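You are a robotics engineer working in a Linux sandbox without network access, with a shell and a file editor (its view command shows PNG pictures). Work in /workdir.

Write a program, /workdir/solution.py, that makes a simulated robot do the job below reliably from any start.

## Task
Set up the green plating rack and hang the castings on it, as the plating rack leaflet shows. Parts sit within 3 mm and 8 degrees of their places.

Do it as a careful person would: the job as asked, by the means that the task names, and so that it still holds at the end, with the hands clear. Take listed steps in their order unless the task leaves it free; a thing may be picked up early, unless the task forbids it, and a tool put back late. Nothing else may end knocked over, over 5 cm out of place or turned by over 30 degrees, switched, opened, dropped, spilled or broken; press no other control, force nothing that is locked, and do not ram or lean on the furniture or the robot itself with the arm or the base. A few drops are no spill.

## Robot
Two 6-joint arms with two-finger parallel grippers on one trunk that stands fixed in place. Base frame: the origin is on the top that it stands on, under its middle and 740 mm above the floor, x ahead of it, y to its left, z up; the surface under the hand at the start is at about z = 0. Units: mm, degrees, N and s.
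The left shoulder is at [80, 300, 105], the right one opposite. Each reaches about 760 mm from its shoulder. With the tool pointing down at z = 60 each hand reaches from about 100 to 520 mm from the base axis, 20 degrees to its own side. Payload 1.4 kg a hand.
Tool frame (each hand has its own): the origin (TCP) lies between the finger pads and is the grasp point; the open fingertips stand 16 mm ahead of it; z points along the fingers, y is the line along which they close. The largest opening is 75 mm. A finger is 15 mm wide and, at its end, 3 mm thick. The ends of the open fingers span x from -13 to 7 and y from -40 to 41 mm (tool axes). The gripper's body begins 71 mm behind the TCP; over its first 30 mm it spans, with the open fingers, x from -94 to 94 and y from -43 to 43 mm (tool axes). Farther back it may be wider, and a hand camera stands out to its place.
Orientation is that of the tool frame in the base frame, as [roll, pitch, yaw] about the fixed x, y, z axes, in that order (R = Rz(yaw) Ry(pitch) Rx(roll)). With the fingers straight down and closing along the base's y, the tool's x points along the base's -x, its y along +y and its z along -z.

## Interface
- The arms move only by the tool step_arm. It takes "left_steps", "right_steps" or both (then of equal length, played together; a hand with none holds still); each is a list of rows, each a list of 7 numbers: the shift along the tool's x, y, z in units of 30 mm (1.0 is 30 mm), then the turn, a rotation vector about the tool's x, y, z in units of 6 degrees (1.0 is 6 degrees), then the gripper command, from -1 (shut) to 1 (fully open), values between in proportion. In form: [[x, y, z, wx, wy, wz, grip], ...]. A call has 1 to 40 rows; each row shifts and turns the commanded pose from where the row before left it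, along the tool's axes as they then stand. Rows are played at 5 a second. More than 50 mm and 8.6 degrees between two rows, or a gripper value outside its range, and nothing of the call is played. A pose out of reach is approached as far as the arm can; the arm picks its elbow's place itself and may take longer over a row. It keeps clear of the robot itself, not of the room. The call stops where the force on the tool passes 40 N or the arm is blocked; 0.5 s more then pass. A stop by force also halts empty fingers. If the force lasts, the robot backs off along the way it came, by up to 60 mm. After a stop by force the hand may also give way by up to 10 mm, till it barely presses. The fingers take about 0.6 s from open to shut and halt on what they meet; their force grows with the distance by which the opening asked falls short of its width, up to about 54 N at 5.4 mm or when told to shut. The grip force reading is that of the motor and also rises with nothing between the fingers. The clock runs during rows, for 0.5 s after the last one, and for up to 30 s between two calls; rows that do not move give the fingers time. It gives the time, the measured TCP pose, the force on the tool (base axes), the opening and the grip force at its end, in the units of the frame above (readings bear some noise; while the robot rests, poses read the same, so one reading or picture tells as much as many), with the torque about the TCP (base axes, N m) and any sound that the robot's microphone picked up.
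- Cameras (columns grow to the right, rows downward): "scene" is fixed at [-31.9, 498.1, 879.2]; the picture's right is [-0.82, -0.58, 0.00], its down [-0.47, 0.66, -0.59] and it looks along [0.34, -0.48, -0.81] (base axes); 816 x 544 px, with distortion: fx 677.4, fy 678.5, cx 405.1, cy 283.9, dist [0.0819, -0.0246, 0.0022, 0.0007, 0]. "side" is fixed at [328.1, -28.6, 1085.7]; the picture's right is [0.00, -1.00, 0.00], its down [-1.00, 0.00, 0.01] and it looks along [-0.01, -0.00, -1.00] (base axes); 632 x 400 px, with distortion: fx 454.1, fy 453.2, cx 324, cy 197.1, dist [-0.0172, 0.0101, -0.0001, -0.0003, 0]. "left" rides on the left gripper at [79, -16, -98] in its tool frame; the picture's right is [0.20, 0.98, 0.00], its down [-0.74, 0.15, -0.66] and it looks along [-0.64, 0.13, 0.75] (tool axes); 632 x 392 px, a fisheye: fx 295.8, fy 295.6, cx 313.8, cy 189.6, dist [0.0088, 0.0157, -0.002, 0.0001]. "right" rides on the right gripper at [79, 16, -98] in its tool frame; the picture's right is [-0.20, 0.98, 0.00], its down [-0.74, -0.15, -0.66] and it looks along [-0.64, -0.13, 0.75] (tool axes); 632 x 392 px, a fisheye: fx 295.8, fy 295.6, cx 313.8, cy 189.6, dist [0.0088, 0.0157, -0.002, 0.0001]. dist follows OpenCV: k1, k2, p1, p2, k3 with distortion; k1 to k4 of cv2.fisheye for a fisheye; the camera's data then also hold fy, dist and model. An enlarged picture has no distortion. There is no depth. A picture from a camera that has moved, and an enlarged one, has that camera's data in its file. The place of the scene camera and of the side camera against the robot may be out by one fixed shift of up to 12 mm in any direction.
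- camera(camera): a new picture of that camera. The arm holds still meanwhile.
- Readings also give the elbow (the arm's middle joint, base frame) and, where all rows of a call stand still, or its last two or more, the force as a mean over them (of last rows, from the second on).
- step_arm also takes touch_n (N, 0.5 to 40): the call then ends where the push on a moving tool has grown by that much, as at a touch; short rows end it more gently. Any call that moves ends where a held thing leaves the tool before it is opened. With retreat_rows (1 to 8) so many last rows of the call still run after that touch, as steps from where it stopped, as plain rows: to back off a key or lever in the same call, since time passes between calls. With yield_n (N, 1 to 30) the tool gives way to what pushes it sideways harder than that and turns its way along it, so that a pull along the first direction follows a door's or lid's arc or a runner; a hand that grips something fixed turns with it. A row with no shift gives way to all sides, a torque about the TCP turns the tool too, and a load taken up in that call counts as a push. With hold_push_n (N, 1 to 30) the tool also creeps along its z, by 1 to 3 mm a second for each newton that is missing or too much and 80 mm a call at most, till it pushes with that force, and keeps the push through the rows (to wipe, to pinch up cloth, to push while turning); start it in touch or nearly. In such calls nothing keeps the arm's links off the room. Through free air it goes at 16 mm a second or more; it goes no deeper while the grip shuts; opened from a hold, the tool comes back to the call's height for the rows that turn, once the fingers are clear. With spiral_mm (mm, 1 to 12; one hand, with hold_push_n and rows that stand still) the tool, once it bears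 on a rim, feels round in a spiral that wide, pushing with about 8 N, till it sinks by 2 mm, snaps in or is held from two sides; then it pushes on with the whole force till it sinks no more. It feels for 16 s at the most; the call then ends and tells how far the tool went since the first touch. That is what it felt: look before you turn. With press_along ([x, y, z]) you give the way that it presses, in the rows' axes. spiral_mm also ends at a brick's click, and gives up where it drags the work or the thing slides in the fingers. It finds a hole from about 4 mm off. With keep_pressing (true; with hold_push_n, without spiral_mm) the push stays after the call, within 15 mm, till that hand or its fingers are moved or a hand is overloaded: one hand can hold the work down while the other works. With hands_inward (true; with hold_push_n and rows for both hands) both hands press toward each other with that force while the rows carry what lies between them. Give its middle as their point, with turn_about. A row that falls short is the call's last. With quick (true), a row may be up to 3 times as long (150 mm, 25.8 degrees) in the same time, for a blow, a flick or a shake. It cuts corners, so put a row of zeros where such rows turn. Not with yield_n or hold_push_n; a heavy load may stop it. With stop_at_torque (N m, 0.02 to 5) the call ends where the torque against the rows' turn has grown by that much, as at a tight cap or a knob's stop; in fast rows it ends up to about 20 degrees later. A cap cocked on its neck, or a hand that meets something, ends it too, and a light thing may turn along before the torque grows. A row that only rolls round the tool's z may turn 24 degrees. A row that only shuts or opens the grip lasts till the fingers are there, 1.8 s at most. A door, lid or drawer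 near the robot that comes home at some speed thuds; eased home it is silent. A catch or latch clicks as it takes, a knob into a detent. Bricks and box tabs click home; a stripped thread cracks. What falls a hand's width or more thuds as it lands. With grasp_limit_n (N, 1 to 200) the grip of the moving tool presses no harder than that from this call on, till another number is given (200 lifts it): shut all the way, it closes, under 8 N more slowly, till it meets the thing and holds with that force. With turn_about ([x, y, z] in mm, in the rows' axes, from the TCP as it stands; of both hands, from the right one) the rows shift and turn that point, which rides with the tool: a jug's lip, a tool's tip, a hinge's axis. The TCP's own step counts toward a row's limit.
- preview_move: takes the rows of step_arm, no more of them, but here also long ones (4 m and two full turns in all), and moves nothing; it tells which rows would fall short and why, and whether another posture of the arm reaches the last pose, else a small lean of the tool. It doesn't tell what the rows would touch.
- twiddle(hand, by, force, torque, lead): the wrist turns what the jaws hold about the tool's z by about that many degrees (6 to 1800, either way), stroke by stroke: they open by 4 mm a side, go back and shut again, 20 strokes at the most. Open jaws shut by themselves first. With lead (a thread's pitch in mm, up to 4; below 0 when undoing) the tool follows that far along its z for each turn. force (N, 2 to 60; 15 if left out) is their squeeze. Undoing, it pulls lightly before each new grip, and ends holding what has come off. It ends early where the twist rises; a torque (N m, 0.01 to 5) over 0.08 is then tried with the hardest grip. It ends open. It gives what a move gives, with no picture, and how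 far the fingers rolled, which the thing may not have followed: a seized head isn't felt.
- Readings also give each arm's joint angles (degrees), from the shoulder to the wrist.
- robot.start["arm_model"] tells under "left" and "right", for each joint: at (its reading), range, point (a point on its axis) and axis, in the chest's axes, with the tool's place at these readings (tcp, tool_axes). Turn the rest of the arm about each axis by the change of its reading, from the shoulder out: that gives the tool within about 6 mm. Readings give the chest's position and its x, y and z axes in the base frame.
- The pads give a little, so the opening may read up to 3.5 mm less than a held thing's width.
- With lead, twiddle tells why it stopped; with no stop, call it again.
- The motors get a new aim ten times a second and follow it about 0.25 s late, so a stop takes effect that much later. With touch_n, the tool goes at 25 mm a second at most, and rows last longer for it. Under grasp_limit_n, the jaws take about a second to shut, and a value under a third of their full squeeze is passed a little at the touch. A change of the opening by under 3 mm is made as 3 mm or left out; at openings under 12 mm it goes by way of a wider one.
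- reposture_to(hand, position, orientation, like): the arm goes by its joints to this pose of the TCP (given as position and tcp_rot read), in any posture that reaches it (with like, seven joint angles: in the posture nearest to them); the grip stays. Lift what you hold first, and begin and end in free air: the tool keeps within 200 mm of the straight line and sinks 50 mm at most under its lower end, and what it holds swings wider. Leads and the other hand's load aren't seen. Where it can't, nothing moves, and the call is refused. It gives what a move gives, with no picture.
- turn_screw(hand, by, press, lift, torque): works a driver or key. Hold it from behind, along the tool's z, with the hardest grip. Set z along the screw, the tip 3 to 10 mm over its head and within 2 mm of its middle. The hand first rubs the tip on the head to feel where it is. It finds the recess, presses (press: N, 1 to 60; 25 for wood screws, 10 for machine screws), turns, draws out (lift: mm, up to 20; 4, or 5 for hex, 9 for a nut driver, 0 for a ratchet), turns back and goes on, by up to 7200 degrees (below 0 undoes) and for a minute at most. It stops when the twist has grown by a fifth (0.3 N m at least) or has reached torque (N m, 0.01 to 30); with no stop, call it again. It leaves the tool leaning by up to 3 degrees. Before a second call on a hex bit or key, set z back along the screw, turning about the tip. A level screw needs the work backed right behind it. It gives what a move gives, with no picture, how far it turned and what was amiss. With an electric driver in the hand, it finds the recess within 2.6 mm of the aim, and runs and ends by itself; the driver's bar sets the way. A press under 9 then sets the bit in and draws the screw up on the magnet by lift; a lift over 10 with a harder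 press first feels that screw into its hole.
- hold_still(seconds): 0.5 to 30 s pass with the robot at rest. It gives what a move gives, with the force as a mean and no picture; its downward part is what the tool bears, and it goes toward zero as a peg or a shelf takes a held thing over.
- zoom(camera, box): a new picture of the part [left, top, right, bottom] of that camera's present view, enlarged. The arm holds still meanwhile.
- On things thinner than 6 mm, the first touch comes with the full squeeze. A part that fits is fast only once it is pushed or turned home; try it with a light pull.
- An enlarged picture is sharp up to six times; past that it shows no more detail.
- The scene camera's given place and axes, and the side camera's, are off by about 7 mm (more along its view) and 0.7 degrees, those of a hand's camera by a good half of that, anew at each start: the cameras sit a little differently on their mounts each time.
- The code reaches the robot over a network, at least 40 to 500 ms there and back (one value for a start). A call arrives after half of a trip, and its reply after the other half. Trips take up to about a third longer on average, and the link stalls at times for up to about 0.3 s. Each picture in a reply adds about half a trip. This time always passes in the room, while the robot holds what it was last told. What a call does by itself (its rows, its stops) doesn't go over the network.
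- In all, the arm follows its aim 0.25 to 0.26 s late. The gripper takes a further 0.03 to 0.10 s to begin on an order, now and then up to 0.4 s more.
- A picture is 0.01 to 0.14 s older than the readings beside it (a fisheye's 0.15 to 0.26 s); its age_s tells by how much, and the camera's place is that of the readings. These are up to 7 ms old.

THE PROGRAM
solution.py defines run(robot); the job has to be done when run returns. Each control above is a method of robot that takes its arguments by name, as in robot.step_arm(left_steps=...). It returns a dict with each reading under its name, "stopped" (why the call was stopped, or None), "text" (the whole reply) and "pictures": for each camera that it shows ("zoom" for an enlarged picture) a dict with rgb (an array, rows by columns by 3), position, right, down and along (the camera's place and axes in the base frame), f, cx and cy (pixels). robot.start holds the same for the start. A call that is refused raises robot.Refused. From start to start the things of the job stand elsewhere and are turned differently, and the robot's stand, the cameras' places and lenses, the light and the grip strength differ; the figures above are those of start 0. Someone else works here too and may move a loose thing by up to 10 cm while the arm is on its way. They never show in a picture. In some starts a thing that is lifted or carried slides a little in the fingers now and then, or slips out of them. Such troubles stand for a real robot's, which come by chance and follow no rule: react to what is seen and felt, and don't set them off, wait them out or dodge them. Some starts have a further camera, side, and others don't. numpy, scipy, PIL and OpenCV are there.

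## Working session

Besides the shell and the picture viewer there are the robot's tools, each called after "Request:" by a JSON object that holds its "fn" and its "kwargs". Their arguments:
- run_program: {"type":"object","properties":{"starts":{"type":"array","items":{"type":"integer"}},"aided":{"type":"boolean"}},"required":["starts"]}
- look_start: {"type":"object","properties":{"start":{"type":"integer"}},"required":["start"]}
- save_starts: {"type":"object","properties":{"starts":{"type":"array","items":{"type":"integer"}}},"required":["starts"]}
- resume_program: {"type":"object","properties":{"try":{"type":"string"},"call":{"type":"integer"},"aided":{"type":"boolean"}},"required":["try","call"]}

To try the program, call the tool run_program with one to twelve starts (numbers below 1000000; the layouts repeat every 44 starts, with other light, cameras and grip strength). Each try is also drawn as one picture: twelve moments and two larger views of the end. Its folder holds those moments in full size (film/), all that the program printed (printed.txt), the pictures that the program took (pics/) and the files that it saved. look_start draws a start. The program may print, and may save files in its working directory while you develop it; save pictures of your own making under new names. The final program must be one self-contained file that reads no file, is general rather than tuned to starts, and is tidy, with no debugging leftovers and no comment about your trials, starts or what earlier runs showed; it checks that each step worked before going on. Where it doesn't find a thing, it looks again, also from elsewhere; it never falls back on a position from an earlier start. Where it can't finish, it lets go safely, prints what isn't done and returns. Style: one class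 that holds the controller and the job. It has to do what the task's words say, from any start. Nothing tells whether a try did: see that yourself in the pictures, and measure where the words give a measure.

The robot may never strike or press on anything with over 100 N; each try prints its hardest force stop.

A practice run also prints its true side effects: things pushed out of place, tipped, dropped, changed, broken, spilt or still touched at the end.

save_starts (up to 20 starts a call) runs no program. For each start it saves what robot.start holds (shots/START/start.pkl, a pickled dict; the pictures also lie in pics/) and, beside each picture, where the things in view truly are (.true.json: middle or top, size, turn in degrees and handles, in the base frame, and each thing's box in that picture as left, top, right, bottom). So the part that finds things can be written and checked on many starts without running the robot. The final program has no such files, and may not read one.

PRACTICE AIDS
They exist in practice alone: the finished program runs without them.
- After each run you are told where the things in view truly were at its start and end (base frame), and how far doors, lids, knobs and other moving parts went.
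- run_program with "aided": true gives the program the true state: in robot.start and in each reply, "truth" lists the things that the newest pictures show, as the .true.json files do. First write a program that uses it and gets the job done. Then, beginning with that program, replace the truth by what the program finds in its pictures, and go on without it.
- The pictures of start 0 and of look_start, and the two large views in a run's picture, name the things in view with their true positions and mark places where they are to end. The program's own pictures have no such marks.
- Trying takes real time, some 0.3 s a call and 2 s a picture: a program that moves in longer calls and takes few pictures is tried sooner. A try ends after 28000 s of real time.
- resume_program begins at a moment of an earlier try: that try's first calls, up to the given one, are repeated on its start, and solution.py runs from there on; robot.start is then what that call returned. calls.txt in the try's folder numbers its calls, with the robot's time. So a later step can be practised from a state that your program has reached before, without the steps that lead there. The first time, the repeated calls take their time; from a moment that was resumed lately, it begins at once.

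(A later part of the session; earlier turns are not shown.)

```bash
cd /workdir; sed -n 200,555p src/p3.py
```

```text
    def __init__(self, robot):
        self.robot = robot
        self.lenses = dict(robot.start['pictures'])
        self.fixed = {name: self.given_pose(lens) for name, lens in self.lenses.items() if name in ('scene', 'side')}
        size = len(ARM_GUESS)
        self.arms = [self.new_arm('left', 1, slice(0, size)), self.new_arm('right', -1, slice(size, 2 * size))]
        self.read(robot.start)
        self.errors = np.r_[ARM_GUESS, ARM_GUESS, 0, 0, 0]  # those of both arms, then the rack's x, y and heading
        self.errors_cov = np.diag(np.square(np.r_[ARM_SIGMAS, ARM_SIGMAS, 15, 15, 2]))
        self.seats = seats()
        self.rack = Bag(kind='frame', pose=np.eye(4), seat=None)
        self.things = []
        self.tries = []
        self.empty_places = []
        self.set_aside = []
        self.busy = None
        self.bar_lost = False
        self.fallen = None  # a bar that has fallen into the rack
        self.in_doubt = True
        self.searched_all = False
        self.overviews = []
        self.backdrops = {}
        self.clutter_depth = np.full((MAP_HIGH - MAP_LOW) // MAP_CELL, -200., np.float32)
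        self.clutter_tall = np.zeros(self.clutter_depth.shape, bool)
        self.open_table = np.zeros(self.clutter_depth.shape, bool)
        self.plain = np.zeros(self.clutter_depth.shape, bool)
        self.walls = ConvexHull(HOME_GROUND).equations
        self.arm_room = 30.
        self.daring = 0.  # how much of its margins a hand may use up to get at a part in a narrow place

    @staticmethod
    def given_pose(lens):
        pose = frame(*lens['position'])
        pose[:3, :3] = Rotation.from_matrix(np.array([lens['right'], lens['down'], lens['along']]).T).as_matrix()
        return pose

    def new_arm(self, name, side, part):
        start = self.robot.start
        tool = frame(*start[name + '_position'])
        tool[:3, :3] = Rotation.from_euler('xyz', start[name + '_tcp_rot'], degrees=True).as_matrix()
        q = angles_for(side, tool)
        return Bag(name=name, side=side, part=part, q=q, aim=q.copy(), play=np.zeros(6), grip=75., opening=75.,
                   mount=inv(tool) @ self.given_pose(self.lenses[name]), mount_cov=spread([2.2, 2.2, 4.5, .2, .2, .3]),
                   trim=np.eye(4), lag=LAG_GUESS, lag_cov=np.diag(np.square(LAG_SIGMAS)), told=None,
                   held=None, hold=None, first_hold=None, width=0., in_step=False, way_out=[], came_by=[],
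                   body_room=12., bumps=[])

    # ------------------------------------------------------------ moving an arm

    def read(self, reply):
        for arm in self.arms:
            arm.told = [float(angle) for angle in reply[arm.name + '_joint angles']]
            q = (np.delete(arm.told, 2) - [0, 0, 0, 0, 90, 0]) * [-arm.side, 1, 1, 1, -arm.side, -arm.side]
            frames = chain(arm.side, q)
            rows = jacobian(frames, frames[-1, :3, 3])[:3]
            q += rows.T @ np.linalg.solve(rows @ rows.T + np.eye(3), reply[arm.name + '_position'] - frames[-1, :3, 3])
            arm.play = np.clip(arm.play + np.where(abs(q - arm.q) > .08, q - arm.q, 0) / .18, -1, 1)
            arm.q, arm.opening = q, reply[arm.name + '_gripper_width']

    def tool_pose(self, arm, q=None, errors=None):
        """Where the tool truly is, now or at the joint readings q."""
        q, play = (arm.q, arm.play) if q is None else (q, 0)
        own = (self.errors if errors is None else errors)[arm.part]
        true = q + own[:6] + own[6:12] * gravity(chain(arm.side, q)) + own[12:18] * play
        return frame(*own[24:]) @ chain(arm.side, true)[-1] @ frame(*own[18:24]) @ arm.trim

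    def solve(self, arm, pose):
        """The joint readings at which the tool truly has this pose."""
        q = ideal = angles_for(arm.side, pose)
        for _ in range(3):
            if leeway(q) > -10:
                q = q + ideal - angles_for(arm.side, self.tool_pose(arm, q))
        return q

    @staticmethod
    def lag_terms(arm, q, way):
        """What each joint's lag depends on, and the covariance of what that leaves open."""
        frames = chain(arm.side, q)
        load, drift = gravity(frames), np.linalg.pinv(jacobian(frames, frames[-1, :3, 3]))[:, :3]
        burden = np.zeros(6)
        if arm.held:
            burden = WEIGHT[arm.held.kind] * jacobian(frames, (frames[-1] @ arm.hold)[:3, 3])[2]
        return (np.hstack([np.diag(way), np.diag(way * abs(load)), np.diag(load), np.diag(burden), drift]),
                .5 ** 2 * drift @ drift.T + np.diag(np.square([.04, .08, .08, .14, .13, .14])))

    def lag(self, arm, q, way):
        """How far each joint comes to rest behind its command."""
        return self.lag_terms(arm, q, way)[0] @ arm.lag

    def learn_lag(self, arm, way):
        arm.lag_cov[-3:, -3:] += .15 ** 2 * np.eye(3)
        terms, noise = self.lag_terms(arm, arm.q, way)
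        moved = way != 0
        terms, surprise = terms[moved], (arm.aim - arm.q - terms @ arm.lag)[moved]
        weight = inv(terms @ arm.lag_cov @ terms.T + noise[moved][:, moved])
        gain = arm.lag_cov @ terms.T @ weight
        arm.lag = arm.lag + gain @ surprise / max(1, np.sqrt(surprise @ weight @ surprise / 15))
        arm.lag_cov -= gain @ terms @ arm.lag_cov

    def play_rows(self, arm, aims, **options):
        poses = [chain(arm.side, q)[-1] for q in [arm.aim] + aims]
        rows = [[*map(float, twist(inv(a) @ b) / [30, 30, 30, 6, 6, 6]), arm.grip / 37.5 - 1]
                for a, b in zip(poses, poses[1:])]
        for first in range(0, len(rows), 40):
            reply = self.robot.step_arm(**{arm.name + '_steps': rows[first:first + 40]}, **options)
            self.read(reply)
            arm.aim = aims[first:first + 40][-1]
            halted = reply['stopped'] or 'short' in reply['text']
            if halted and 'left the tool' not in reply['text'] or 'leant' in reply['text']:
                arm.bumps.append(arm.q)
            if halted:
                arm.in_step, self.busy = False, None
                if 'other arm' in reply['text']:
                    self.arm_room = min(self.arm_room + 8, 54)
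                if "robot's body" in reply['text']:
                    arm.body_room = min(arm.body_room + 6, 30)
                raise Setback(f"the {arm.name} arm stopped: {reply['stopped'] or 'a row fell short'}")

    def drive(self, arm, path, pace=30., free=True):
        """Moves smoothly through these joint readings, by up to `pace` mm a row, aiming ahead by the joints' lag."""
        self.get_in_step(arm)
        aims, lengths, q, play, slack = [arm.aim], [0.], arm.q, arm.play, self.errors[arm.part][12:18]
        for target in path:
            change = target - q - slack * play
            way = np.sign(change) * (abs(change) > .6 * LEAST_STEP)
            before, q, play = q, np.where(way, target - slack * way, q), np.where(way, way, play)
            taut = before + self.lag(arm, before, .7 * way)
            aims.append(np.where(way * (aims[-1] - taut) > 0, aims[-1], taut))
            aim, least = q + self.lag(arm, q, way), aims[-1] + np.clip(q - before, -.4, .4) * .7
            aims.append(np.clip(np.where(way * (least - aim) > 0, least, aim), LOWEST, HIGHEST))
        for a, b in zip(aims, aims[1:]):
            poses = [chain(arm.side, q)[-1] for q in np.linspace(a, b, 7)]
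            steps = np.array([twist(inv(c) @ d) for c, d in zip(poses, poses[1:])]) * [1, 1, 1, 5, 5, 5]
            lengths.append(lengths[-1] + 6 * norm(steps.reshape(-1, 3), axis=1).max() + 1e-6)
        times = np.linspace(0, 1, 4 + int(1.5 * lengths[-1] / pace))[1:]
        along = lengths[-1] * np.r_[times ** 2 * (3 - 2 * times), 1]
        self.play_rows(arm, list(np.array([np.interp(along, lengths, column) for column in np.transpose(aims)]).T))
        self.learn_lag(arm, free * way * (way * (arm.q - before) > .25))

    def glide(self, arm, poses, pace=8., free=True):
        """Moves the tool through these poses in straight lines."""
        here, path = self.tool_pose(arm), []
        for pose in poses:
            change = twist(inv(here) @ pose)
            shares = np.linspace(0, 1, 2 + int(max(norm(change[:3]) / 30, norm(change[3:]) / 6)))[1:]
            path += [self.solve(arm, here @ frame(*share * change)) for share in shares]
            here = pose
        if leeway(np.array(path)).min() < -1:
            raise Setback(f'out of reach of the {arm.name} arm')
        self.drive(arm, path, pace, free)

    def settle(self, arm, target, about, tolerance, free=True):
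        """Nudges the fewest joints until the tool is at `target`, within a tolerance given in the frame `about`."""
        rider, tolerance, misses = inv(target) @ about, np.array(tolerance, float), [np.inf] * 3
        for _ in range(6 if free else 3):
            here = self.tool_pose(arm) @ rider
            miss = twist(inv(here) @ about) / tolerance
            misses.append(norm(miss))
            if abs(miss).max() < 1 or misses[-1] > .9 * misses[-4 if free else -3]:
                return
            rows = np.kron(np.eye(2), here[:3, :3].T) @ jacobian(chain(arm.side, arm.q), here[:3, 3])
            rows /= tolerance[:, None]
            choices, noise = [(miss @ miss, np.zeros(6))], self.lag_terms(arm, arm.q, np.zeros(6))[1]
            for used in list(itertools.product((False, True), repeat=6))[1:]:
                step = np.linalg.lstsq(rows * used, miss, rcond=None)[0] * used
                step = np.sign(step) * np.maximum(abs(step), LEAST_STEP)
                scatter = np.sum(rows * used @ noise * rows * used)
                choices.append((np.sum((miss - rows @ step) ** 2) + .6 * scatter, step))
            step = min(choices, key=lambda choice: choice[0])[1]
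            if not step.any():
                return
            self.drive(arm, [arm.q + self.errors[arm.part][12:18] * arm.play + step], 5., free)

    def set_grip(self, arm, opening):
        self.get_in_step(arm)
        arm.grip = float(np.clip(opening, 0, 75))
        self.play_rows(arm, [arm.aim] * 3)

    def get_in_step(self, arm, afresh=False):
        """Gives the arm a command that is known exactly, since rows only count from the last one and drift."""
        if arm.in_step and not afresh:
            return
        aim, doubt = np.clip(arm.q, LOWEST + .5, HIGHEST - .5), 0.
        pose = chain(arm.side, aim)[-1]
        turned = Rotation.from_matrix(pose[:3, :3]).as_euler('xyz', degrees=True)
        try:
            self.read(self.robot.reposture_to(hand=arm.name, position=pose[:3, 3].tolist(),
                                              orientation=turned.tolist(), like=arm.told))
        except self.robot.Refused:
            if arm.in_step:
                return
            doubt = 6.
        arm.aim, arm.in_step, arm.lag = aim, True, np.r_[arm.lag[:-3], 0, 0, 0]
        arm.lag_cov[-3:], arm.lag_cov[:, -3:] = 0, 0
        arm.lag_cov[-3:, -3:] = doubt ** 2 * np.eye(3)

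    # ------------------------------------------------------------ keeping clear

    def body_balls(self, arm, q, tool, opening, first_link=10):
        hand = hand_balls(arm.side, round(opening))
        return np.vstack([np.c_[apply(tool, hand[:, :3]), hand[:, 3]], link_balls(chain(arm.side, q))[first_link:]])

    def other(self, arm):
        return self.arms[arm.side > 0]

    def robot_balls(self, arms):
        """Balls that cover the mast and, with the room that the robot keeps around them, these arms as they stand."""
        balls = np.vstack([np.zeros((0, 4))]
                          + [self.body_balls(arm, arm.q, self.tool_pose(arm), 75, 0) for arm in arms])
        balls[balls[:, 3] < 1, 3] = 20
        return np.vstack([MAST, balls[balls[:, 3] > 6] + [0, 0, 0, self.arm_room]])

    def body_gap(self, arm, q):
        """The distance from the open hand to its upper arm, to the feet of arms and mast, and to former stops."""
        frames = chain(arm.side, q)
        hand, own = self.body_balls(arm, q, frames[-1], 75, -5), np.vstack([link_balls(frames)[:10], MAST[:4], FEET])
        return min([(cdist(hand[:, :3], own[:, :3]) - hand[:, 3:] - own[:, 3]).min()]
                   + [norm((q - bump) * REACH) / 2 - 10 for bump in arm.bumps])

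    def clutter_gap(self, balls, cautious):
        """The distance to things that are not the job's.  They are taken to slope, or to be sheer if `cautious`."""
        depth, tall = self.clutter_depth[map_cells(balls)], self.clutter_tall[map_cells(balls)]
        above = np.where(tall, balls[:, 2] - 330 if cautious else (balls[:, 2] - 12 - 1.45 * depth) / 1.76, np.inf)
        return (np.maximum(-depth, np.minimum(above, balls[:, 2] - 22)) - balls[:, 3]).min()

    def gaps(self, balls, others, ignored=(), enough=10., cautious=False):
        """The distances from these balls to the table, the walls, the clutter, the balls `others` and each thing."""
        sides = (-balls[:, :2] @ self.walls[:, :2].T - self.walls[:, 2]).min(1, initial=1e3) - .6 * balls[:, 3]
        low, high = (balls[:, :3] - balls[:, 3:]).min(0), (balls[:, :3] + balls[:, 3:]).max(0)
        others = others[box_distance(others[:, :3] - (low + high) / 2, (high - low) / 2) < others[:, 3] + enough]
        gaps = [(balls[:, 2] - balls[:, 3]).min(), (sides - balls[:, 3]).min(),
                *(self.clutter_gap(balls, sheer) for sheer in range(1 + cautious)),
                (cdist(balls[:, :3], others[:, :3]) - balls[:, 3:] - others[:, 3]).min(initial=enough)]
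        for thing in self.things:
            shape = SHAPES[thing.kind]
            middle, size = apply(thing.pose, shape.middle), abs(thing.pose[:3, :3]) @ shape.half + 25
            near = (middle + size > low).all() and (middle - size < high).all() and all(thing is not x for x in ignored)
            gaps.append(gap_to(shape, thing.pose, balls, enough) if near else enough)
        return np.minimum(enough, gaps)

    def gap(self, *arguments, **options):
        return self.gaps(*arguments, **options).min()

    def gaps_at(self, arm, q, others, cautious):
        """The same for an arm and its load at the joint readings q, and its hand's distance to the robot's body."""
        tool = self.tool_pose(arm, q)
        balls = self.body_balls(arm, q, tool, max(arm.grip, arm.opening))
        if arm.held:
            load = SHAPES[arm.held.kind].balls
            balls = np.vstack([balls, np.c_[apply(tool @ arm.hold, load[:, :3]), load[:, 3]]])
        return np.r_[self.gaps(balls, others, [arm.held], 16., cautious),
                     min(16., self.body_gap(arm, q) + 10 - arm.body_room)]

    def route(self, arm, goal, margin, cautious=False):
        """Joint readings that lead to the goal clear of everything, or None."""
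        others = self.robot_balls([self.other(arm)])
        ends = [arm.q, goal]
        end_gaps = [self.gaps_at(arm, q, others, cautious) for q in ends]
        rng = np.random.default_rng(len(self.tries))
        nodes = ends + [q + [0, -lift, fold, 0, 0, 0] for q in ends for lift in (7, 15, 28) for fold in (-10, 0, 18)]
        nodes += [q + [swing, -lift, 0, 0, 0, 0] for q in ends for swing, lift in itertools.product((-6, 6), (3, 20))]
        nodes += [np.r_[q[0], PARKED[1:4] + [0, -raised, 0], q[4:] * roll] for q in ends for raised in (0, 25)
                  for roll in (0, 1)]
        nodes += [arm.q + (goal - arm.q) * share + rng.normal([0, -15, -5, 0, 0, 0], [12, 14, 18, 15, 12, 15])
                  for share in np.linspace(0, 1, 40)]
        nodes += [self.solve(arm, frame(*shift) @ self.tool_pose(arm, q) @ frame(z=-out))
                  for q in ends for *shift, out in ESCAPES]
        nodes += arm.came_by

        def has_room(q):
            needed = np.min([gaps - 2 + norm((q - end) * REACH) / 8 for gaps, end in zip(end_gaps, ends)], 0)
            needed = np.minimum(needed, margin if cautious else np.minimum(2 + needed / 4, margin))
            return (self.gaps_at(arm, q, others, cautious) >= needed).all()

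        spare = min(3, leeway(np.array(ends)).min() - .1)
        nodes = np.array(ends + [q for q in nodes[2:] if leeway(q) > spare and q[1] > PARKED[1] - 8 and has_room(q)])
        lengths = cdist(nodes * REACH, nodes * REACH) + 25
        cleared = set()

        def is_clear(a, b):
            if all(map(has_room, rng.permutation(np.linspace(nodes[a], nodes[b], 2 + int(lengths[a, b] / 18))[1:-1]))):
                cleared.add((a, b))
            else:
                lengths[a, b] = lengths[b, a] = np.inf
            return (a, b) in cleared

        for _ in range(250):
            following, path = dijkstra(lengths, indices=1, return_predecessors=True)[1], [0]
            if following[0] < 0:
                break
            while path[-1] != 1:
                path.append(following[path[-1]])
            if all(leg in cleared or is_clear(*leg) for leg in zip(path, path[1:])):
                return list(nodes[path[1:]])
        return None

    def travel(self, arm, goal, grip=None, insist=True):
        """Goes to these joint readings by a clear way; if it insists, the other arm has to swing out of that."""
        if leeway(goal) < 0:
            raise Setback(f'out of reach of the {arm.name} arm')
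        arm.grip = arm.grip if grip is None else float(grip)
        path = self.route(arm, goal, 13, True) or self.route(arm, goal, 9)
        if not path and insist:
            self.attempt(self.park, self.other(arm), -50 * arm.side, None, False)
            path = self.route(arm, goal, 9) or self.route(arm, goal, 1)
        if not path:
            raise Setback(f'no clear way for the {arm.name} arm')
        arm.came_by = [arm.q] + path
        self.drive(arm, path, 24. if arm.held else 36.)

    @staticmethod
    def idle_swing(arm, rack):
        toward = rack[:2, 3] - np.multiply(JOINTS[0][0][:2], [1, arm.side])
        return np.degrees(np.arctan2(toward[1], toward[0])) + 42 * arm.side

    def stand_by(self, arm, postures, others=None, insist=True):
        """Brings an arm to the first of these postures for which there is room."""
        others = self.robot_balls([self.other(arm)]) if others is None else others
        goal = max(postures, key=lambda q: self.gaps_at(arm, q, others, True).min())
        if abs(goal - arm.q).max() > 4:
            self.travel(arm, goal, insist=insist)

    def park(self, arm, swing=None, others=None, insist=True):
        """Folds an arm up, facing as near to `swing` as there is room; by default away from the rack."""
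        swing = self.idle_swing(arm, self.rack.pose) if swing is None else swing
        self.stand_by(arm, [PARKED + [swing + turn, 0, -raised, 0, 0, 0] for turn in sorted(range(-60, 61, 15), key=abs)
                            for raised in (0, 25)], others, insist)

    def uncover(self, place):
        """Parks the arms where they hide from the fixed cameras the fewest seats of a rack at that place."""
        rays = np.vstack([np.linspace(camera[:3, 3], apply(place, seat.pose[:3, 3]), 40)
                          for camera in self.fixed.values() for seat in self.seats])
        postures = [PARKED + [swing, 30 * lean, -40 * lean, 0, 0, 0] for swing in range(-105, 106, 15)
                    for lean in range(3)]

        def cost(arm, q):
            balls = self.body_balls(arm, q, self.tool_pose(arm, q), 0, 0)
            hidden = (cdist(rays, balls[:, :3]) < balls[:, 3] + 20).reshape(len(rays) // 40, -1).any(1)
            return hidden.sum() + abs(q[0] - self.idle_swing(arm, place)) / 40 + q[1] / 15

        for arm in self.arms:
            self.attempt(self.stand_by, arm, sorted(postures, key=functools.partial(cost, arm)))

    def room_for(self, arm, tool):
        """The balls that the other arm has to keep clear of when this one goes to that pose."""
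        return np.vstack([self.robot_balls([arm]),
                          self.body_balls(arm, self.solve(arm, tool), tool, 75) + [0, 0, 0, self.arm_room + 18]])

    def make_way(self, arm, tool):
        """Parks the other arm unless it is idle and well clear of where this one is going."""
        idle, others = self.other(arm), self.room_for(arm, tool)
        if self.busy is not arm or self.gaps_at(idle, idle.q, others, False).min() < 15:
            self.park(idle, others=others)
        self.busy = arm
```

```bash
cd /workdir; cat mk.sh; ls src runs/072_start36 runs/072_start36/film; cat src/dev.py 2>/dev/null | cut -c1-220 | head -120
```

```text
#!/bin/bash
# mk.sh [test file] : dev build;  mk.sh final : clean build
cd /workdir
if [ "$1" = final ]; then cat src/p*.py > solution.py; else cat src/p*.py src/over.txt src/dbg.txt ${1:-t.py} > solution.py; fi
python3 -m py_compile solution.py && wc -l solution.py
runs/072_start36:
calls.txt
dbg.pkl
film
film.png
log.txt
obs0000.pkl
pics
printed.txt
solution.py

runs/072_start36/film:
00_0s.png
01_31s.png
02_66s.png
03_94s.png
04_123s.png
05_172s.png
06_219s.png
07_329s.png
08_412s.png
09_512s.png
10_713s.png
11_787s.png

src:
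dbg.txt
over.txt
p0.py
p1.py
p2.py
p3.py
p4.py
p5.py
```

```bash
cd /workdir; cat src/p0.py; sed -n 1,199p src/p3.py
```

```text
"""Sets up the plating rack: three bars, twelve castings and two hooks.

Every thing is found by fitting the outline of its shape to enlarged pictures.  The rack's frame doubles as the
gauge by which the arms and the cameras are calibrated.  Lengths are in mm, angles in degrees, poses are 4 x 4.
"""
import functools
import itertools
from types import SimpleNamespace as Bag

import cv2
import numpy as np
from numpy.linalg import inv, norm
from scipy import ndimage
from scipy.sparse.csgraph import dijkstra
from scipy.spatial import ConvexHull
from scipy.spatial.distance import cdist
from scipy.spatial.transform import Rotation

# ---------------------------------------------------------------- poses and kinematics

UP = np.array([0., 0., 1.])
JOINTS = [((60, 300, 104.9), 2), ((20, 0, 0), 1), ((0, 0, 264), 1), ((-60, 0, 245), 1), ((0, 0, 74), 0),
          ((0, 0, 0), 2)]  # each joint's offset from the one before, and its axis
TCP = np.array([44, 0, 166.27])
LOWEST = np.array([-148., -88, 25, -88, -84, -118])
HIGHEST = np.array([148., 118, 175, 88, 84, 118])


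def unit(v):
    v = np.asarray(v, float)
    return v / (norm(v, axis=-1, keepdims=True) + 1e-12)


def frame(x=0., y=0., z=0., rx=0., ry=0., rz=0.):
    """The pose with this position and rotation vector."""
    pose = np.eye(4)
    pose[:3, :3] = cv2.Rodrigues(np.radians([rx, ry, rz]))[0]
    pose[:3, 3] = x, y, z
    return pose


def twist(pose):
    """The six numbers from which frame() makes this pose."""
    return np.r_[pose[:3, 3], np.degrees(cv2.Rodrigues(pose[:3, :3].copy())[0].ravel())]


def apply(pose, points):
    return np.asarray(points, float) @ pose[:3, :3].T + pose[:3, 3]


def between(start, end, spacing):
    """The poses that lead straight from one pose to another, in steps that move a bar's end by about `spacing`."""
    change = twist(inv(start) @ end)
    shares = np.linspace(0, 1, 2 + int((norm(change[:3]) + 2.5 * norm(change[3:])) / spacing))[1:]
    return [start @ frame(*share * change) for share in shares]


def heading(pose):
    return np.degrees(np.arctan2(pose[1, 0], pose[0, 0]))


def carrier(about):
    """Takes a small motion from the frame `about` into the frame in which that is given."""
    carry = np.kron(np.eye(2), about[:3, :3])
    carry[:3, 3:] = np.radians(np.cross(about[:3, 3], about[:3, :3].T).T)
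    return carry


def spread(sigmas, about=np.eye(4)):
    """The covariance of a small motion whose six parts are independent in the frame `about`."""
    return carrier(about) @ np.diag(np.square(sigmas)) @ carrier(about).T


def chain(side, q):
    """The frames of the six joints and of the tool."""
    pose, frames = np.eye(4), []
    for (offset, axis), angle in zip(JOINTS, np.radians(q)):
        step, a, b = np.eye(4), (axis + 1) % 3, (axis + 2) % 3
        step[a, a] = step[b, b] = np.cos(angle)
        step[b, a], step[a, b] = np.sin(angle), -np.sin(angle)
        step[:3, 3] = offset[0], side * offset[1], offset[2]
        pose = pose @ step
        frames.append(pose)
    tool = pose.copy()
    tool[:3, 3] = apply(pose, TCP)
    return np.array(frames + [tool])


def joint_axes(frames):
    return np.array([pose[:3, axis] for pose, (_, axis) in zip(frames, JOINTS)])


def jacobian(frames, point):
    """Shift of `point` and turn of the tool, in base axes, for a degree of each joint."""
    axes = joint_axes(frames)
    return np.vstack([np.radians(np.cross(axes, point - frames[:6, :3, 3])).T, axes.T])


def gravity(frames):
    """The rough torque (N m) that the arm's own weight puts on each joint."""
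    at = frames[:6, :3, 3]
    masses = np.array([0, 1.4, 1., .8, 0, .8])
    centres = np.vstack([(at[:5] + at[1:]) / 2, apply(frames[5], [3, 0, 70])])
    levers = np.einsum('jk,jkc->jc', np.triu(np.tile(masses, (6, 1))), centres[None] - at[:, None])
    return 9.81e-3 * (np.cross(UP, levers) * joint_axes(frames)).sum(1)


def angles_for(side, pose):
    """The joint angles for one tool pose or a stack of them; NaN where it is out of reach."""
    axes = pose[..., :3, :3]
    wrist = pose[..., :3, 3] - axes @ TCP - np.multiply(JOINTS[0][0], [1, side, 1])
    swing = np.arctan2(wrist[..., 1], wrist[..., 0])
    cos, sin = np.cos(swing)[..., None], np.sin(swing)[..., None]
    out, across = cos * axes[..., 0, :] + sin * axes[..., 1, :], cos * axes[..., 1, :] - sin * axes[..., 0, :]
    pitch = np.arctan2(out[..., 2], axes[..., 2, 2]) % (2 * np.pi)
    reach = np.hypot(wrist[..., 0], wrist[..., 1]) - 20 - 74 * np.sin(pitch)
    height = wrist[..., 2] - 74 * np.cos(pitch)
    upper, fore = 264, np.hypot(60, 245)
    bend = (reach ** 2 + height ** 2 - upper ** 2 - fore ** 2) / (2 * upper * fore)
    bend = np.arccos(np.where(abs(bend) <= 1, bend, np.nan))
    shoulder = np.arctan2(reach, height) - np.arctan2(fore * np.sin(bend), upper + fore * np.cos(bend))
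    elbow = bend + np.arctan2(60, 245)
    return np.degrees(np.stack([swing, shoulder, elbow, pitch - shoulder - elbow,
                                -np.arcsin(np.clip(across[..., 2], -1, 1)),
                                np.arctan2(across[..., 0], across[..., 1])], -1))


def leeway(q):
    """How many degrees are left to the nearest joint limit, or until the wrist nears the first joint's axis."""
    wrist = 20 + np.sin(np.radians(np.cumsum(q[..., 1:4], -1) - [0, 14, 0])) @ [264, 252, 74]
    return np.nan_to_num(np.minimum(np.minimum(q - LOWEST, HIGHEST - q).min(-1), (wrist - 50) / 5), nan=-99.)


# ---------------------------------------------------------------- the job's parts, seats and grasps

def seats():
    """The leaflet's steps in order: each part's kind, its pose in the rack's frame and the bar that it needs first.

    A large hoop beside a pocket is let go off the middle of its prong, which leaves room for the outer finger.
    """
    def seat(kind, pose, base=None):
        outer = (kind == 'large hoop') * np.fix(pose[1, 3] / PRONGS[-1])
        aim = pose @ frame(0, -4 * outer, 1.2 * abs(outer))
        return Bag(kind=kind, pose=pose, aim=aim, base=base, thing=None, attempts=0)

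    bars = []
    for x, top in POCKETS:
        bars.append(seat('bar', frame(x, 0, top - POCKET_DEPTH + 9), *bars[-1:]))
    castings = [seat(kind, bar.pose @ frame(-13.5, y, -7 - np.sqrt((radius - WALL) ** 2 - 2.5 ** 2)), bar)
                for (kind, radius), bar in zip(RADIUS.items(), bars[::-1])
                for y in np.take(PRONGS, [3, 0, 2, 1] if kind == 'large hoop' else [3, 2, 1, 0])]
    return bars + castings + [seat('hook', frame(POST_X, y, POST_TOP + 6.9)) for y in (POST_Y, -POST_Y)]


def resting(kind):
    """The ways in which a part lies on a level top, the usual one first."""
    if kind in RADIUS:
        return [frame(z=RADIUS[kind]), frame(z=3.5, ry=90)]
    if kind == 'hook':
        return [frame(z=6.5, rx=96), frame(z=6.5, rx=-96)]
    return [frame(z=9), frame(z=3, ry=90), frame(z=9.3, ry=-150)]


def propped(pose):
    """The poses that a part may have instead of this one if it lies on the edge of something."""
    return [frame(*pose[:3, 3] + 3 * UP, 28 * np.cos(way), 28 * np.sin(way)) @ frame(*-pose[:3, 3]) @ pose
            for way in np.arange(8) * np.pi / 4]


def toppled_casting(view, kind, pose, hidden, rival):
    """The fit for a casting that lies where it seemed to stand, or the reverse; None unless it beats that score."""
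    (upright, flat), shape = resting(kind), SHAPES[kind]
    around = [frame(*pose[:2, 3], rz=yaw) @ frame(x=RADIUS[kind] - 2) for yaw in range(0, 360, 15)]
    guesses = [spot @ upright for spot in around] if abs(pose[2, 0]) > .7 else [spot @ flat for spot in around[::3]]
    found = best_fit(view, shape, guesses, [6, 6, 2.5, 1, 1, 8], hidden)
    is_clear = found.score > max(.8, rival) and found.count > .6 * outline_length(view, shape, found.pose)
    return found if is_clear else None


def grasp(at, tilt, pad_x, pad_z, width, cost, askew=np.eye(4)):
    """A tool pose in a part's frame: down on to `at`, tilted toward its x, with that spot of the pads on it.

    Fingers that come `askew` turn the part square with them as they close; `righting` is that turn in the tool's frame.
    """
    tool = frame(ry=180 - tilt) @ frame(-pad_x, 0, -pad_z)
    return Bag(pose=at @ askew @ tool, width=width, cost=cost, righting=inv(tool) @ askew @ tool)


def righted(way):
    return Bag(pose=way.pose @ inv(way.righting), width=way.width)


def released_at(kind, pose, way):
    """Where to let go of a part so that it comes to lie at `pose`, if need be by toppling over."""
    if kind == 'hook' and abs(way.pose[1, 1]) > .9:
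        return frame(z=2.5) @ pose @ frame(rz=50 * np.sign(pose[2, 1]))
    if kind == 'bar' and way.width > 10 and way.pose[0, 2] < 0 and pose[2, 2] > .9:
        return pose @ frame(-25, 0, -9, ry=-55) @ frame(25, 0, 9)
    if kind != 'bar' or way.width > 10 or abs(pose[2, 0]) < .9:
        return pose
    side = np.sign(way.pose[2, 2])
    return pose @ frame(3, 0, 9 * side, ry=55 * side) @ frame(-3, 0, -9 * side)


def grasps(kind):
    if kind in RADIUS:
        deep = {'ring': (.5, 11), 'medium hoop': (1, 12), 'large hoop': (0, 11.8)}[kind]
        ways = [(tilt, *deep) for tilt in (45, 39, 32, 54, 20, 5, -15)]
        ways += [(62, -2.3, 13.7), (70, -1.5, 14.2), (80, -.5, 14), (90, 1, 13.7)]
        return [grasp(np.eye(4), *way, 2 * RADIUS[kind], abs(way[0] - 43) / 10) for way in ways]
    if kind == 'bar':
        ways = [(60, 14), (60, 24), (60, 2), (55, -12), (45, 14), (45, 25), (45, 34), (30, 34), (35, 40), (25, 45),
                (15, 49)]
        from_above = [grasp(frame(0, end * along, max(1.5, tilt / 2 - 20), rz=-90 * end), tilt, 1, 12, 6,
                            abs(tilt - 14) / 15 + (60 - along) / 15) for along, tilt in ways for end in (1, -1)]
        return from_above + [grasp(frame(0, end * along, ry=-90) @ frame(rz=-90 * end), tilt, 1, 14, 18,
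                                   abs(tilt - 10) / 15 + 3 - along / 20)
                             for along in (56, 4) for tilt in (-12, 0, 15, 30) for end in (1, -1)]
    return [grasp(frame(rx=90 * face) @ frame(rz=90 * face * end), tilt, 1 + 1.5 * end, 13, 11.8, abs(tilt + 20) / 15)
            for tilt in (-20, -10, 0, 15) for face in (1, -1) for end in (1, -1)]


def shifting_grasps(kind):
    """Further grasps, which serve only to move a part out of a narrow place."""
    if kind in RADIUS:
        return ([grasp(frame(z=RADIUS[kind] - 2, rz=90), tilt, 1, 12.5, 7, 2) for tilt in (0, 30, -25)]
                + [grasp(frame(z=RADIUS[kind] - 4, rz=90), 0, 0, 11.5, 7, 16 + abs(lean) / 5,
                         frame(rz=turn) @ frame(rx=lean))
                   for turn in (0, -30, 30) for lean in (0, -18, 18) if turn or lean]
                + [grasp(np.eye(4), -32, .5, 11, 2 * RADIUS[kind], 3)])
    if kind == 'bar':
        by_pose = {(0, 0): [(0, 0), (0, -20), (30, 0), (30, -20), (55, -10), (95, -10), (-85, 25), (-105, 14),
                            (-105, 40)],
                   (180, 0): [(-4, 0), (-4, 25), (-56, 10), (48, 0)],
                   (180, 28): [(-4, 5), (48, 5), (-56, 25), (98, 5), (98, -20), (-100, 20)]}
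        by_faces = [grasp(frame(ry=over) @ frame(0, -end * along, 1.5, rz=-90 * end), tilt, 1, 12, 6,
                          1 + abs(along) / 20 + lean / 14, frame(rx=lean * end))
                    for (over, lean), ways in by_pose.items() for along, tilt in ways for end in (1, -1)]
        return by_faces + [grasp(frame(0, end * along, ry=-90) @ frame(rz=-90 * end), tilt, 1, 14, 18, abs(along) / 12)
                           for along, tilt in ((-52, -12), (-52, 25), (-100, 10), (100, 35)) for end in (1, -1)]
    spots = [(frame(), 11.8, 0)] + [(spot, 5.6, lean) for lean in (0, -25, 25) for spot in (
        frame(z=-18), frame(z=20), frame(3.8, 0, 35.2, ry=45), frame(13, 0, 39, ry=90), frame(26, 0, 22))]
    ways = [(spot @ frame(rz=lean) @ frame(rx=90 * face) @ frame(rz=90), width, lean)
            for spot, width, lean in spots for face in (1, -1)]
    ways += [(frame(26, 0, 21, rz=lean) @ frame(ry=90), 5.6, lean) for lean in (0, -20, 20)]
    return [grasp(at @ frame(rz=turn), tilt, 1 + tilt / 15, 14, width,
                  1 + abs(tilt) / 30 + 3 * (width < 6) + abs(lean) / 12)
            for at, width, lean in ways for tilt in (0, -30, 35) for turn in (0, 180)]


def bar_grasp(roll, lean, pad_z, along, end, aside, tilt):
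    """A grasp from any side of a bar, by its corners if that is not square with it."""
    cost = abs(along) / 30 + abs(tilt - 10) / 20 + abs(aside) / 4 + abs(lean) / 7 + 3 * (roll % 90 != 0)
    return grasp(frame(0, end * along, ry=roll) @ frame(rz=-90 * end), tilt, 1, pad_z,
                 abs(frame(ry=roll)[0, :3]) @ [6, 0, 18], cost, frame(y=aside, rx=lean))


@functools.lru_cache
def salvage_grasps():
    """The grasps for a bar that has fallen into the rack, each with a `level` one by which it can be set down."""
    sides = [(roll, lean, 12.5) for roll in (0, 180) for lean in (0, -22, 22)]
    sides += [(90, 0, 13), (-90, 0, 13.7), (-90, -12, 14.5), (-90, 12, 14.5)]
    sides += [(roll, 0, 9.5) for roll in (50, 130, -130, -50)]
    ways = itertools.product(sides, (0, 52, -52, 102, -102), (1, -1), (0, -4, 4), range(-75, 91, 15))
    return [Bag(**vars(bar_grasp(*side, along, end, aside, tilt)),
                level=bar_grasp(90 * round(side[0] / 90), 0, 14, along, end, 0, np.clip(tilt, -10, 15)))
            for side, along, end, aside, tilt in ways]


def likenesses(kind):
    """The turns that leave a part as it is."""
    if kind not in RADIUS:
        return np.eye(4)[None]
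    return np.array([frame(rz=flip) @ frame(rx=roll) for flip in (0, 180) for roll in range(0, 360, 9)])


PARTS = ['bar', *RADIUS, 'hook']
GRASPS = {kind: grasps(kind) for kind in PARTS}
TURNING_GRASPS = [grasp(frame(z=2, rz=way), tilt, 1.5, 12, 11.8, abs(tilt - 45) / 15)
                  for tilt in (45, 35, 60) for way in (0, 90, -90, 180)]
SHIFTING_GRASPS = {kind: GRASPS[kind] + shifting_grasps(kind) for kind in PARTS}
LIKENESSES = {kind: likenesses(kind) for kind in PARTS}
TRAY_SLOTS = [(kind, frame(x, y, 5 + RADIUS[kind])) for kind, y in (('medium hoop', -3.8), ('large hoop', 52.2))
              for x in (-60, -20, 20, 60)]

SPARE_OPENING = {False: 14., True: 10.}  # on the table and at the rack
BACK_OFF = 28.
STRAIGHT_IN = (36, 15, 0)  # how far back along its fingers a hand pauses on its way to a bar on the rack
ATTEMPTS = 12
FAILED_MEASURES = (ArithmeticError, IndexError, ValueError, cv2.error)  # from a picture with nothing to measure
TIGHT = 20.  # the cost of a reach that leaves no margin
THREADING = {'ring': 9.5, 'medium hoop': 11., 'large hoop': 11.}  # how high a casting is held to pass the prong's lip
RUBBING = [(2.5, 0), (0, 2.5), (-2.5, 0), (0, -2.5), (2.4, 2.4), (-2.4, 2.4), (-2.4, -2.4), (2.4, -2.4), (0, 0)]
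SEAT_PLAY = {'bar': [2., 1., .5], 'hook': [3., 3., 6.], **dict.fromkeys(RADIUS, [1., 1., 6.])}  # likely turns
PARKED = np.array([0., -25, 110, 80, 0, 0])
MAST = np.array([[np.interp(z, [90, 570, 760], [0, -168, -120]), 0, z, 48 if z < 60 else 32]
                 for z in range(0, 760, 30)])
FEET = np.array([[60, side * y, z, 50] for side in (1, -1) for y, z in ((235, 30), (365, 30), (300, 60), (300, 130))])
# An arm's errors: joint offsets, sag and play, then the tool's pose and the foot's place.
ARM_SIGMAS = np.r_[[2.] * 6, [.15] * 6, [.12] * 6, [1.5] * 3, [.4] * 3, [3.] * 3]
ARM_GUESS = np.r_[[0.] * 12, [-.14, -.04, -.04, -.12, -.14, -.18], [0.] * 9]
# A joint's lag: its friction, the friction's growth with load, its sag under the arm's weight and under a bar's;
# then the drift of the command.
LAG_GUESS = np.r_[.38, .17, .45, .54, .63, .58, 0, .12, .07, .28, .33, 0, 0, -.026, -.028, -.04, -.06, 0,
                  0, .03, .047, .35, .48, .45, 0, 0, 0]
LAG_SIGMAS = np.r_[[.13] * 6, 0, .02, .03, .08, .1, 0, [.03] * 6, 0, .012, .015, .1, .1, .1, [.3] * 3]
WEIGHT = {'bar': 1., 'hook': .17, **dict.fromkeys(RADIUS, .05)}
LEAST_STEP = np.array([.12, .35, .25, .15, .15, .15])  # friction lets no joint move by less
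REACH = np.array([7., 7, 6, 4, 4, 2.5])  # mm for a degree of each joint
# Ways out of a narrow place: a shift in the base's axes, and one back along the fingers.
ESCAPES = [(0, 0, 45, 0), (0, 0, 100, 0), (0, 0, 0, 50), (0, 0, 0, 110), (-70, 0, 30, 0), (0, 70, 5, 0), (0, -70, 5, 0)]
HOME_GROUND = CORNERS[::2, :2] * [400, 385] + [140, 0]  # what the arms cover at the start
MAP_LOW, MAP_HIGH, MAP_CELL = np.array([-40, -800]), np.array([800, 800]), 4
MAP_CELLS = np.mgrid[MAP_LOW[0]:MAP_HIGH[0]:MAP_CELL, MAP_LOW[1]:MAP_HIGH[1]:MAP_CELL, 0:1][..., 0].transpose(1, 2, 0)


def map_cells(points):
    cells = np.clip((points[:, :2] - MAP_LOW) / MAP_CELL + .5, 0, np.subtract(MAP_CELLS.shape[:2], 1))
    return tuple(cells.astype(int).T)


def cheapest(options):
    return min(options, key=lambda option: option.cost, default=None)


class Setback(Exception):
    """A step did not work out; the job looks again and goes on."""


class PlatingRackJob:
    """Controls both arms, and fills the rack's seats in the leaflet's order."""
```

```bash
cd /workdir; cut -c1-240 src/dbg.txt; cat src/over.txt | cut -c1-200; cat ff.py | cut -c1-220; cat f4.py | cut -c1-220
```

```text
# ---- development logging
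import pickle,time,sys,traceback,os
np.set_printoptions(suppress=True,linewidth=200,precision=2)
LOG=open('log.txt','w');T0=time.time();D=Bag(near=0,tc=0,tm={},rack=None,n=0,calls=0,t=0,fits=[],obs=[],mv=[])
_print=print
def L(*a): _print(f'[{D.calls} {D.t:.0f}s/{time.time()-T0:.0f}]',*a,file=LOG,flush=True)
def print(*a): L('PRINT',*a,'CRASH '+traceback.format_exc() if isinstance(a[0],FAILED_MEASURES) else '')
class Spy:
    def __init__(s,r): s.r=r;s.start=r.start;s.Refused=r.Refused
    def __getattr__(s,n):
        def f(**k):
            t0=time.time();r=getattr(s.r,n)(**k);D.tm[n]=D.tm.get(n,0)+np.array([1,time.time()-t0]);D.calls+=1;D.t=r.get('t',D.t)
            for t in r.get('truth') or []:
                if 'frame' in t['name'] and D.rack and t!=D.rack: L('!! RACK MOVED',t['centre'],t['yaw'],t['tilt'])
            if r.get('truth'): D.tc=D.calls;D.truth=r['truth'];D.rack=next((t for t in D.truth if 'frame' in t['name']),D.rack)
            if n!='zoom':
                D.last=r;ex=[l for l in r['text'].split('\n') if not l.startswith(('left_','right_','t:','chest','left joints','right joints','every row','stops so far'))]
                if ex: L('  text',n,ex)
            return r
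        return f
_fit,_best=fit,best_fit
def rec(view,shape,r,hidden,guess,cov):
    who=next(n for i in range(2,9) if (n:=sys._getframe(i).f_code.co_name) not in('<genexpr>','tipped','likeliest','fit','best_fit'));k=next((k for k,s in [*SHAPES.items(),('cbar',CLOSE_UPS['bar'])] if s is shape),shape.colour);n=len(D.fits
    L(f'  fit#{n} {who} {k} v{view.id}{view.name} sc {r.score:.2f} n{r.count}',twist(inv(guess)@r.pose) if cov is not None else np.r_[r.pose[:3,3],heading(r.pose)].round(1))
    D.fits.append(dict(v=view.id,kind=k,who=who,pose=r.pose,guess=guess,cov=cov,cam=view.pose.copy(),score=r.score,count=r.count,hidden=cv2.imencode('.png',hidden)[1]))
def fit(view,shape,guess,cov,hidden,*a,**k):
    r=_fit(view,shape,guess,cov,hidden,*a,**k)
    if 'start' not in k and sys._getframe(1).f_code.co_name!='joint_fit': rec(view,shape,r,hidden,guess,cov)
    return r
def best_fit(view,shape,guesses,sig,hidden):
    r=_best(view,shape,guesses,sig,hidden);rec(view,shape,r,hidden,guesses,None);return r
def truly(seat):
    if not D.rack or seat.kind=='hook': return ''
    S=frame(*D.rack['centre'][:2],rz=D.rack['yaw']+90)@seat.pose@frame(-11*(seat.kind=='bar'))
    c=[np.r_[apply(inv(S),t['centre']),(t['yaw']-D.rack['yaw']+90)%180-90,t.get('tilt',0)] for t in D.truth if t['name'].endswith(seat.kind)]
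    return 'TRUE '+str(min(c,key=lambda e:norm(e[:3])).round(1)) if c else ''
class Dbg(PlatingRackJob):
    def take_view(s,*a):
        v=super().take_view(*a);v.id=D.n;D.n+=1
        D.obs.append(dict(name=v.name,jpg=cv2.imencode('.jpg',v.rgb,[1,90,cv2.IMWRITE_JPEG_SAMPLING_FACTOR,cv2.IMWRITE_JPEG_SAMPLING_FACTOR_444])[1],f=v.f,centre=v.centre,pose=v.pose,hidden=cv2.imencode('.png',v.hidden)[1],call=D.calls));re
    def sight_rack(s,arm,*a):
        v=super().sight_rack(arm,*a);D.mv.append(('rack',arm.name,arm.q,arm.aim,arm.play,inv(s.rack.pose)@v.pose,arm.mount));L('  rack',s.errors[-3:],'trim',twist(arm.trim));return v
    def drive(s,arm,path,pace=30.,free=True):
        q0,a0=arm.q,arm.aim;super().drive(arm,path,pace,free);D.mv.append(('drive',arm.name,q0,a0,np.array(path),arm.aim,arm.q,pace,free))
    def settle(s,arm,target,about,tol,*a,**k):
        e=lambda:twist(inv(about)@s.tool_pose(arm)@inv(target)@about);e0=e();c=D.calls;super().settle(arm,target,about,tol,*a,**k);L('  settle',D.calls-c,e0.round(1),'->',e().round(1),'F',D.last[arm.name+'_force'])
    def plan(s,seat):
        p=super().plan(seat)
        if p: L('  ->',p.arm.name,p.thing.pose[:3,3].round(),'grasp',twist(p.grasp.pose).round(),'via',p.via is not None and (p.via[:3,3].round(),round(heading(p.via))),round(p.cost,1))
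        return p
    def best_salvage(s):
        P=s.fallen.on_rack;L('  FALLEN',apply(P,[[0,-115,0],[0,115,0]]).round().ravel(),'prongs',-P[:3,0].round(1),'top',P[:3,2].round(1));D.mv.append(('fallen',P));p=super().best_salvage()
        K=list(itertools.product('0 0- 0+ 180 180- 180+ 90 -90 -90- -90+ 50 130 -130 -50'.split(),(0,52,-52,102,-102),(1,-1),(0,-4,4),range(-75,91,15)))
        if p: L('  SALV',p.arm.name,K[[x is p.grasp for x in salvage_grasps()].index(True)],len(p.way),round(p.cost,1))
        return p
    def glide(s,arm,poses,*a,**k):
        super().glide(arm,poses,*a,**k)
        if arm.held and arm.held is s.fallen: L('   gl',twist(inv(poses[-1])@s.tool_pose(arm)).round(1),arm.opening,D.last[arm.name+'_force'])
    def inspect(s,arm,seat):
        super().inspect(arm,seat);seat.kind in RADIUS or not seat.thing or L('  MISS',seat.kind,(inv(seat.pose)@seat.thing.on_rack)[:3,3].round(1),np.round(s.seat_miss(seat),1),'yaw %.0f'%((heading(seat.thing.on_rack)+90)%180-90),truly(seat
    def set_grip(s,arm,o): super().set_grip(arm,o);L('  grip',o,arm.opening,truly(D.seat) if o and s.busy and D.near else '')
    def bring(s,arm,p,*a,**k):
        r=super().bring(arm,p,*a,**k);D.near=1;D.lm=(s.held_miss(arm,p).round(1),truly(D.seat))
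        if not r: L('  BLOCKED',*D.lm,'F',D.last[arm.name+'_force'])
        return r
    def touch_down(s,arm,t):
        r=super().touch_down(arm,t);L('  TOUCH %.1f'%r,twist(inv(t)@s.tool_pose(arm)).round(1),'F',D.last[arm.name+'_force']);return r
    def let_go(s,arm):
        if D.near: L('  before',*D.lm)
        super().let_go(arm)
    def remeasure(s,t,views):
        r=super().remeasure(t,views);t.sc=r.score
        for v in views: D.fits.append(dict(v=v.id,kind=t.kind,who='review',pose=r.pose,guess=t.pose,cov=None,cam=v.pose.copy(),score=r.score,count=r.count,hidden=cv2.imencode('.png',s.masked_for(v,t))[1]))
        return r
    def review(s):
        super().review()
        if D.tc<D.calls-2: s.set_grip(s.arms[0],s.arms[0].grip)
        for t in s.seats:
            if t.thing and (t.kind==D.seat.kind or not s.is_done(t)): L('  REVIEW',t.kind,(inv(t.pose)@t.thing.on_rack)[:3,3].round(1),'%.0f'%s.seat_miss(t)[1],'yaw %.0f s%.2f'%((heading(t.thing.on_rack)+90)%180-90,t.thing.sc),truly(t))
    def sight_at_rack(s,arm,t,*a):
        r=super().sight_at_rack(arm,t,*a)
        if arm.held: L('  seen',r,(inv(D.seat.pose)@inv(s.rack.pose)@t.pose)[:3,3].round(1),truly(D.seat))
        return r
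    def sight_part(s,arm,t,*a):
        r=super().sight_part(arm,t,*a);c=[x['centre']+[x['yaw'],x.get('tilt',0)] for x in getattr(D,'truth',[]) if x['name'].endswith(t.kind)]
        if c: L('  is',min(c,key=lambda x:norm(x[:3]-t.pose[:3,3])))
        return r
    def correct_arm(s,arm,a,b):
        t=s.tool_pose(arm);super().correct_arm(arm,a,b);L('  CORRECT',arm.name,b.round(),(b-a).round(1),(apply(s.tool_pose(arm)@inv(t),a)-a).round(1))
    def work_on(s,seat):
        D.seat=seat;D.near=0;super().work_on(seat)
    def recover(s):
        D.bad=getattr(D,'bad',0)+1
        if D.bad>MAXBAD or sum(len(a.bumps) for a in s.arms)>4: raise KeyError('enough')
        super().recover()
    def dump(s):
        st={k:v for k,v in vars(s).items() if k not in('robot','lenses','drive')}
        for v in s.overviews: v.cache={}
        for k in range(0,len(D.obs),200): pickle.dump(D.obs[k:k+200],open(f'obs{k:04d}.pkl','wb'))
        pickle.dump(dict(fits=D.fits,mv=D.mv,st=st,truth=getattr(D,'truth',None)),open('dbg.pkl','wb'))
def traced(name):
    f=getattr(Dbg,name)
    def g(s,*a,**k):
        L(name,*[getattr(x,'name',None) or getattr(x,'kind','') for x in a if isinstance(x,Bag)])
        try: return f(s,*a,**k)
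        except Setback as e: L('!!',name,e);raise
    setattr(Dbg,name,g)
for n in('find_rack','calibrate_arm','survey','travel','pick','seat_part','set_down','recover','plan','inspect','turn_hook','take_out','shift_casting','review','look_closer','salvage','draw_out','find_fallen_bar'):
    if hasattr(Dbg,n): traced(n)
def run(robot):
    if NOSIDE: robot.start['pictures'].pop('side',None)
    j=Dbg(Spy(robot))
    try: main(j)
    except Exception: L(traceback.format_exc());_print(traceback.format_exc()[-90:])
    finally: L('TIME',D.tm);j.dump();sys.stdout.write(' '.join(f'{s.kind[0]}{"%.1f/%.0f"%j.seat_miss(s) if s.thing else "-"}' for s in j.seats))
def over(v,items,size=420,crop=True,hidden=None,txt=''):
    hd=v.hidden if hidden is None else hidden
    U=[outline(v,s,T,hd)[1] for s,T in items];h,w=v.rgb.shape[:2];lo=np.zeros(2);n=max(h,w)
    if crop and items:
        a=np.clip(project(v,apply(items[0][1],items[0][0].hulls.reshape(-1,3))),0,[w,h]);n=min(n,np.ptp(a,axis=0).max()*1.35+16);lo=(a.min(0)+a.max(0)-n)/2
    z=size/n;g=(255*(v.rgb[...,::-1]/255.)**.7).astype(np.uint8);g[...,0][hd>0]=g[...,0][hd>0]*.7+60
    im=cv2.warpAffine(g,np.array([[z,0,-z*lo[0]],[0,z,-z*lo[1]]]),(size,size if crop and items else int(h*z)),flags=cv2.INTER_CUBIC)
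    for u in U:
        for x in u: cv2.circle(im,tuple(((x-lo)*z*8).round().astype(int)),6,(255,0,255),-1,16,3)
    cv2.putText(im,txt,(2,12),0,.42,(0,255,255));return im
def tile(ims,n):
    h=max(i.shape[0] for i in ims);w=max(i.shape[1] for i in ims);M=np.zeros((h*((len(ims)+n-1)//n),w*n,3),np.uint8)
    for k,i in enumerate(ims): M[k//n*h:k//n*h+i.shape[0],k%n*w:k%n*w+i.shape[1]]=i
    return M
from v import *
CASES=['70.0']+[f'71.{n}' for n in (3,5,8,16,20,36,4,6,7,9,10,11)]
def case(c):
    D=pickle.load(open(rundir(c)+'/dbg.pkl','rb'));j=job(D);j.truth=[t for t in D['truth'] if t['name'].endswith('bar')];return j
if __name__=='__main__':
    ims=[]
    for c in sys.argv[1:]:
        j=case(c);print(c,[(v.name,v.rgb.shape,round(v.f)) for v in j.vv]);ims+=[over(v,[(SHAPES['frame'],j.rack.pose)],260,txt=c) for v in j.vv]
    print(j.truth[0]);show(ims,6)
from ff import *
import fake
R=pickle.load(open('fallen.pkl','rb'))
K=list(itertools.product('0 0- 0+ 180 180- 180+ 90 -90 -90- -90+ 50 130 -130 -50'.split(),(0,52,-52,102,-102),(1,-1),(0,-4,4),range(-75,91,15)))
key=lambda g:K[[x is g for x in salvage_grasps()].index(True)]
class F(fake.Fake):
    def survey(s):
        super().survey()
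        if s.fallen and depths_in_rack(inv(s.rack.pose)@s.fallen.pose).max()<0: s.fallen.pose=s.set_aside[-1][1];s.fallen=None;s.bar_lost=False
    def best_salvage(s):
        b=super().best_salvage();fake.OUT.append(str(b and (b.arm.name[0],key(b.grasp),len(b.way),round(float(b.cost),1))).replace(' ',''));return b
def go(c,P):
    j=case(c);j.__class__=F;j.robot=fake.Rb();j.n=j.bad=0;j.tag='x';j.rng=np.random.default_rng(0);j.note('bar',j.rack.pose@P);j.fallen=j.things[-1];j.fallen.on_rack=P;j.bar_lost=True;fake.OUT.clear();t=time.time()
    j.seats[1].base,j.seats[2].base=j.seats[:2];S=j.seats[:1+len(j.seated('bar'))]
    try: j.complete(S);r=all(j.is_done(s) for s in S)
    except KeyError as e: r=e
    print(c,r,'%.0fs'%(time.time()-t),', '.join(k for k,_ in itertools.groupby(fake.OUT)).replace("'",'')[:170],flush=True)
if __name__=='__main__':
  for c in sys.argv[1:] or R: go(c,inv(case(c).rack.pose)@R[c])
```

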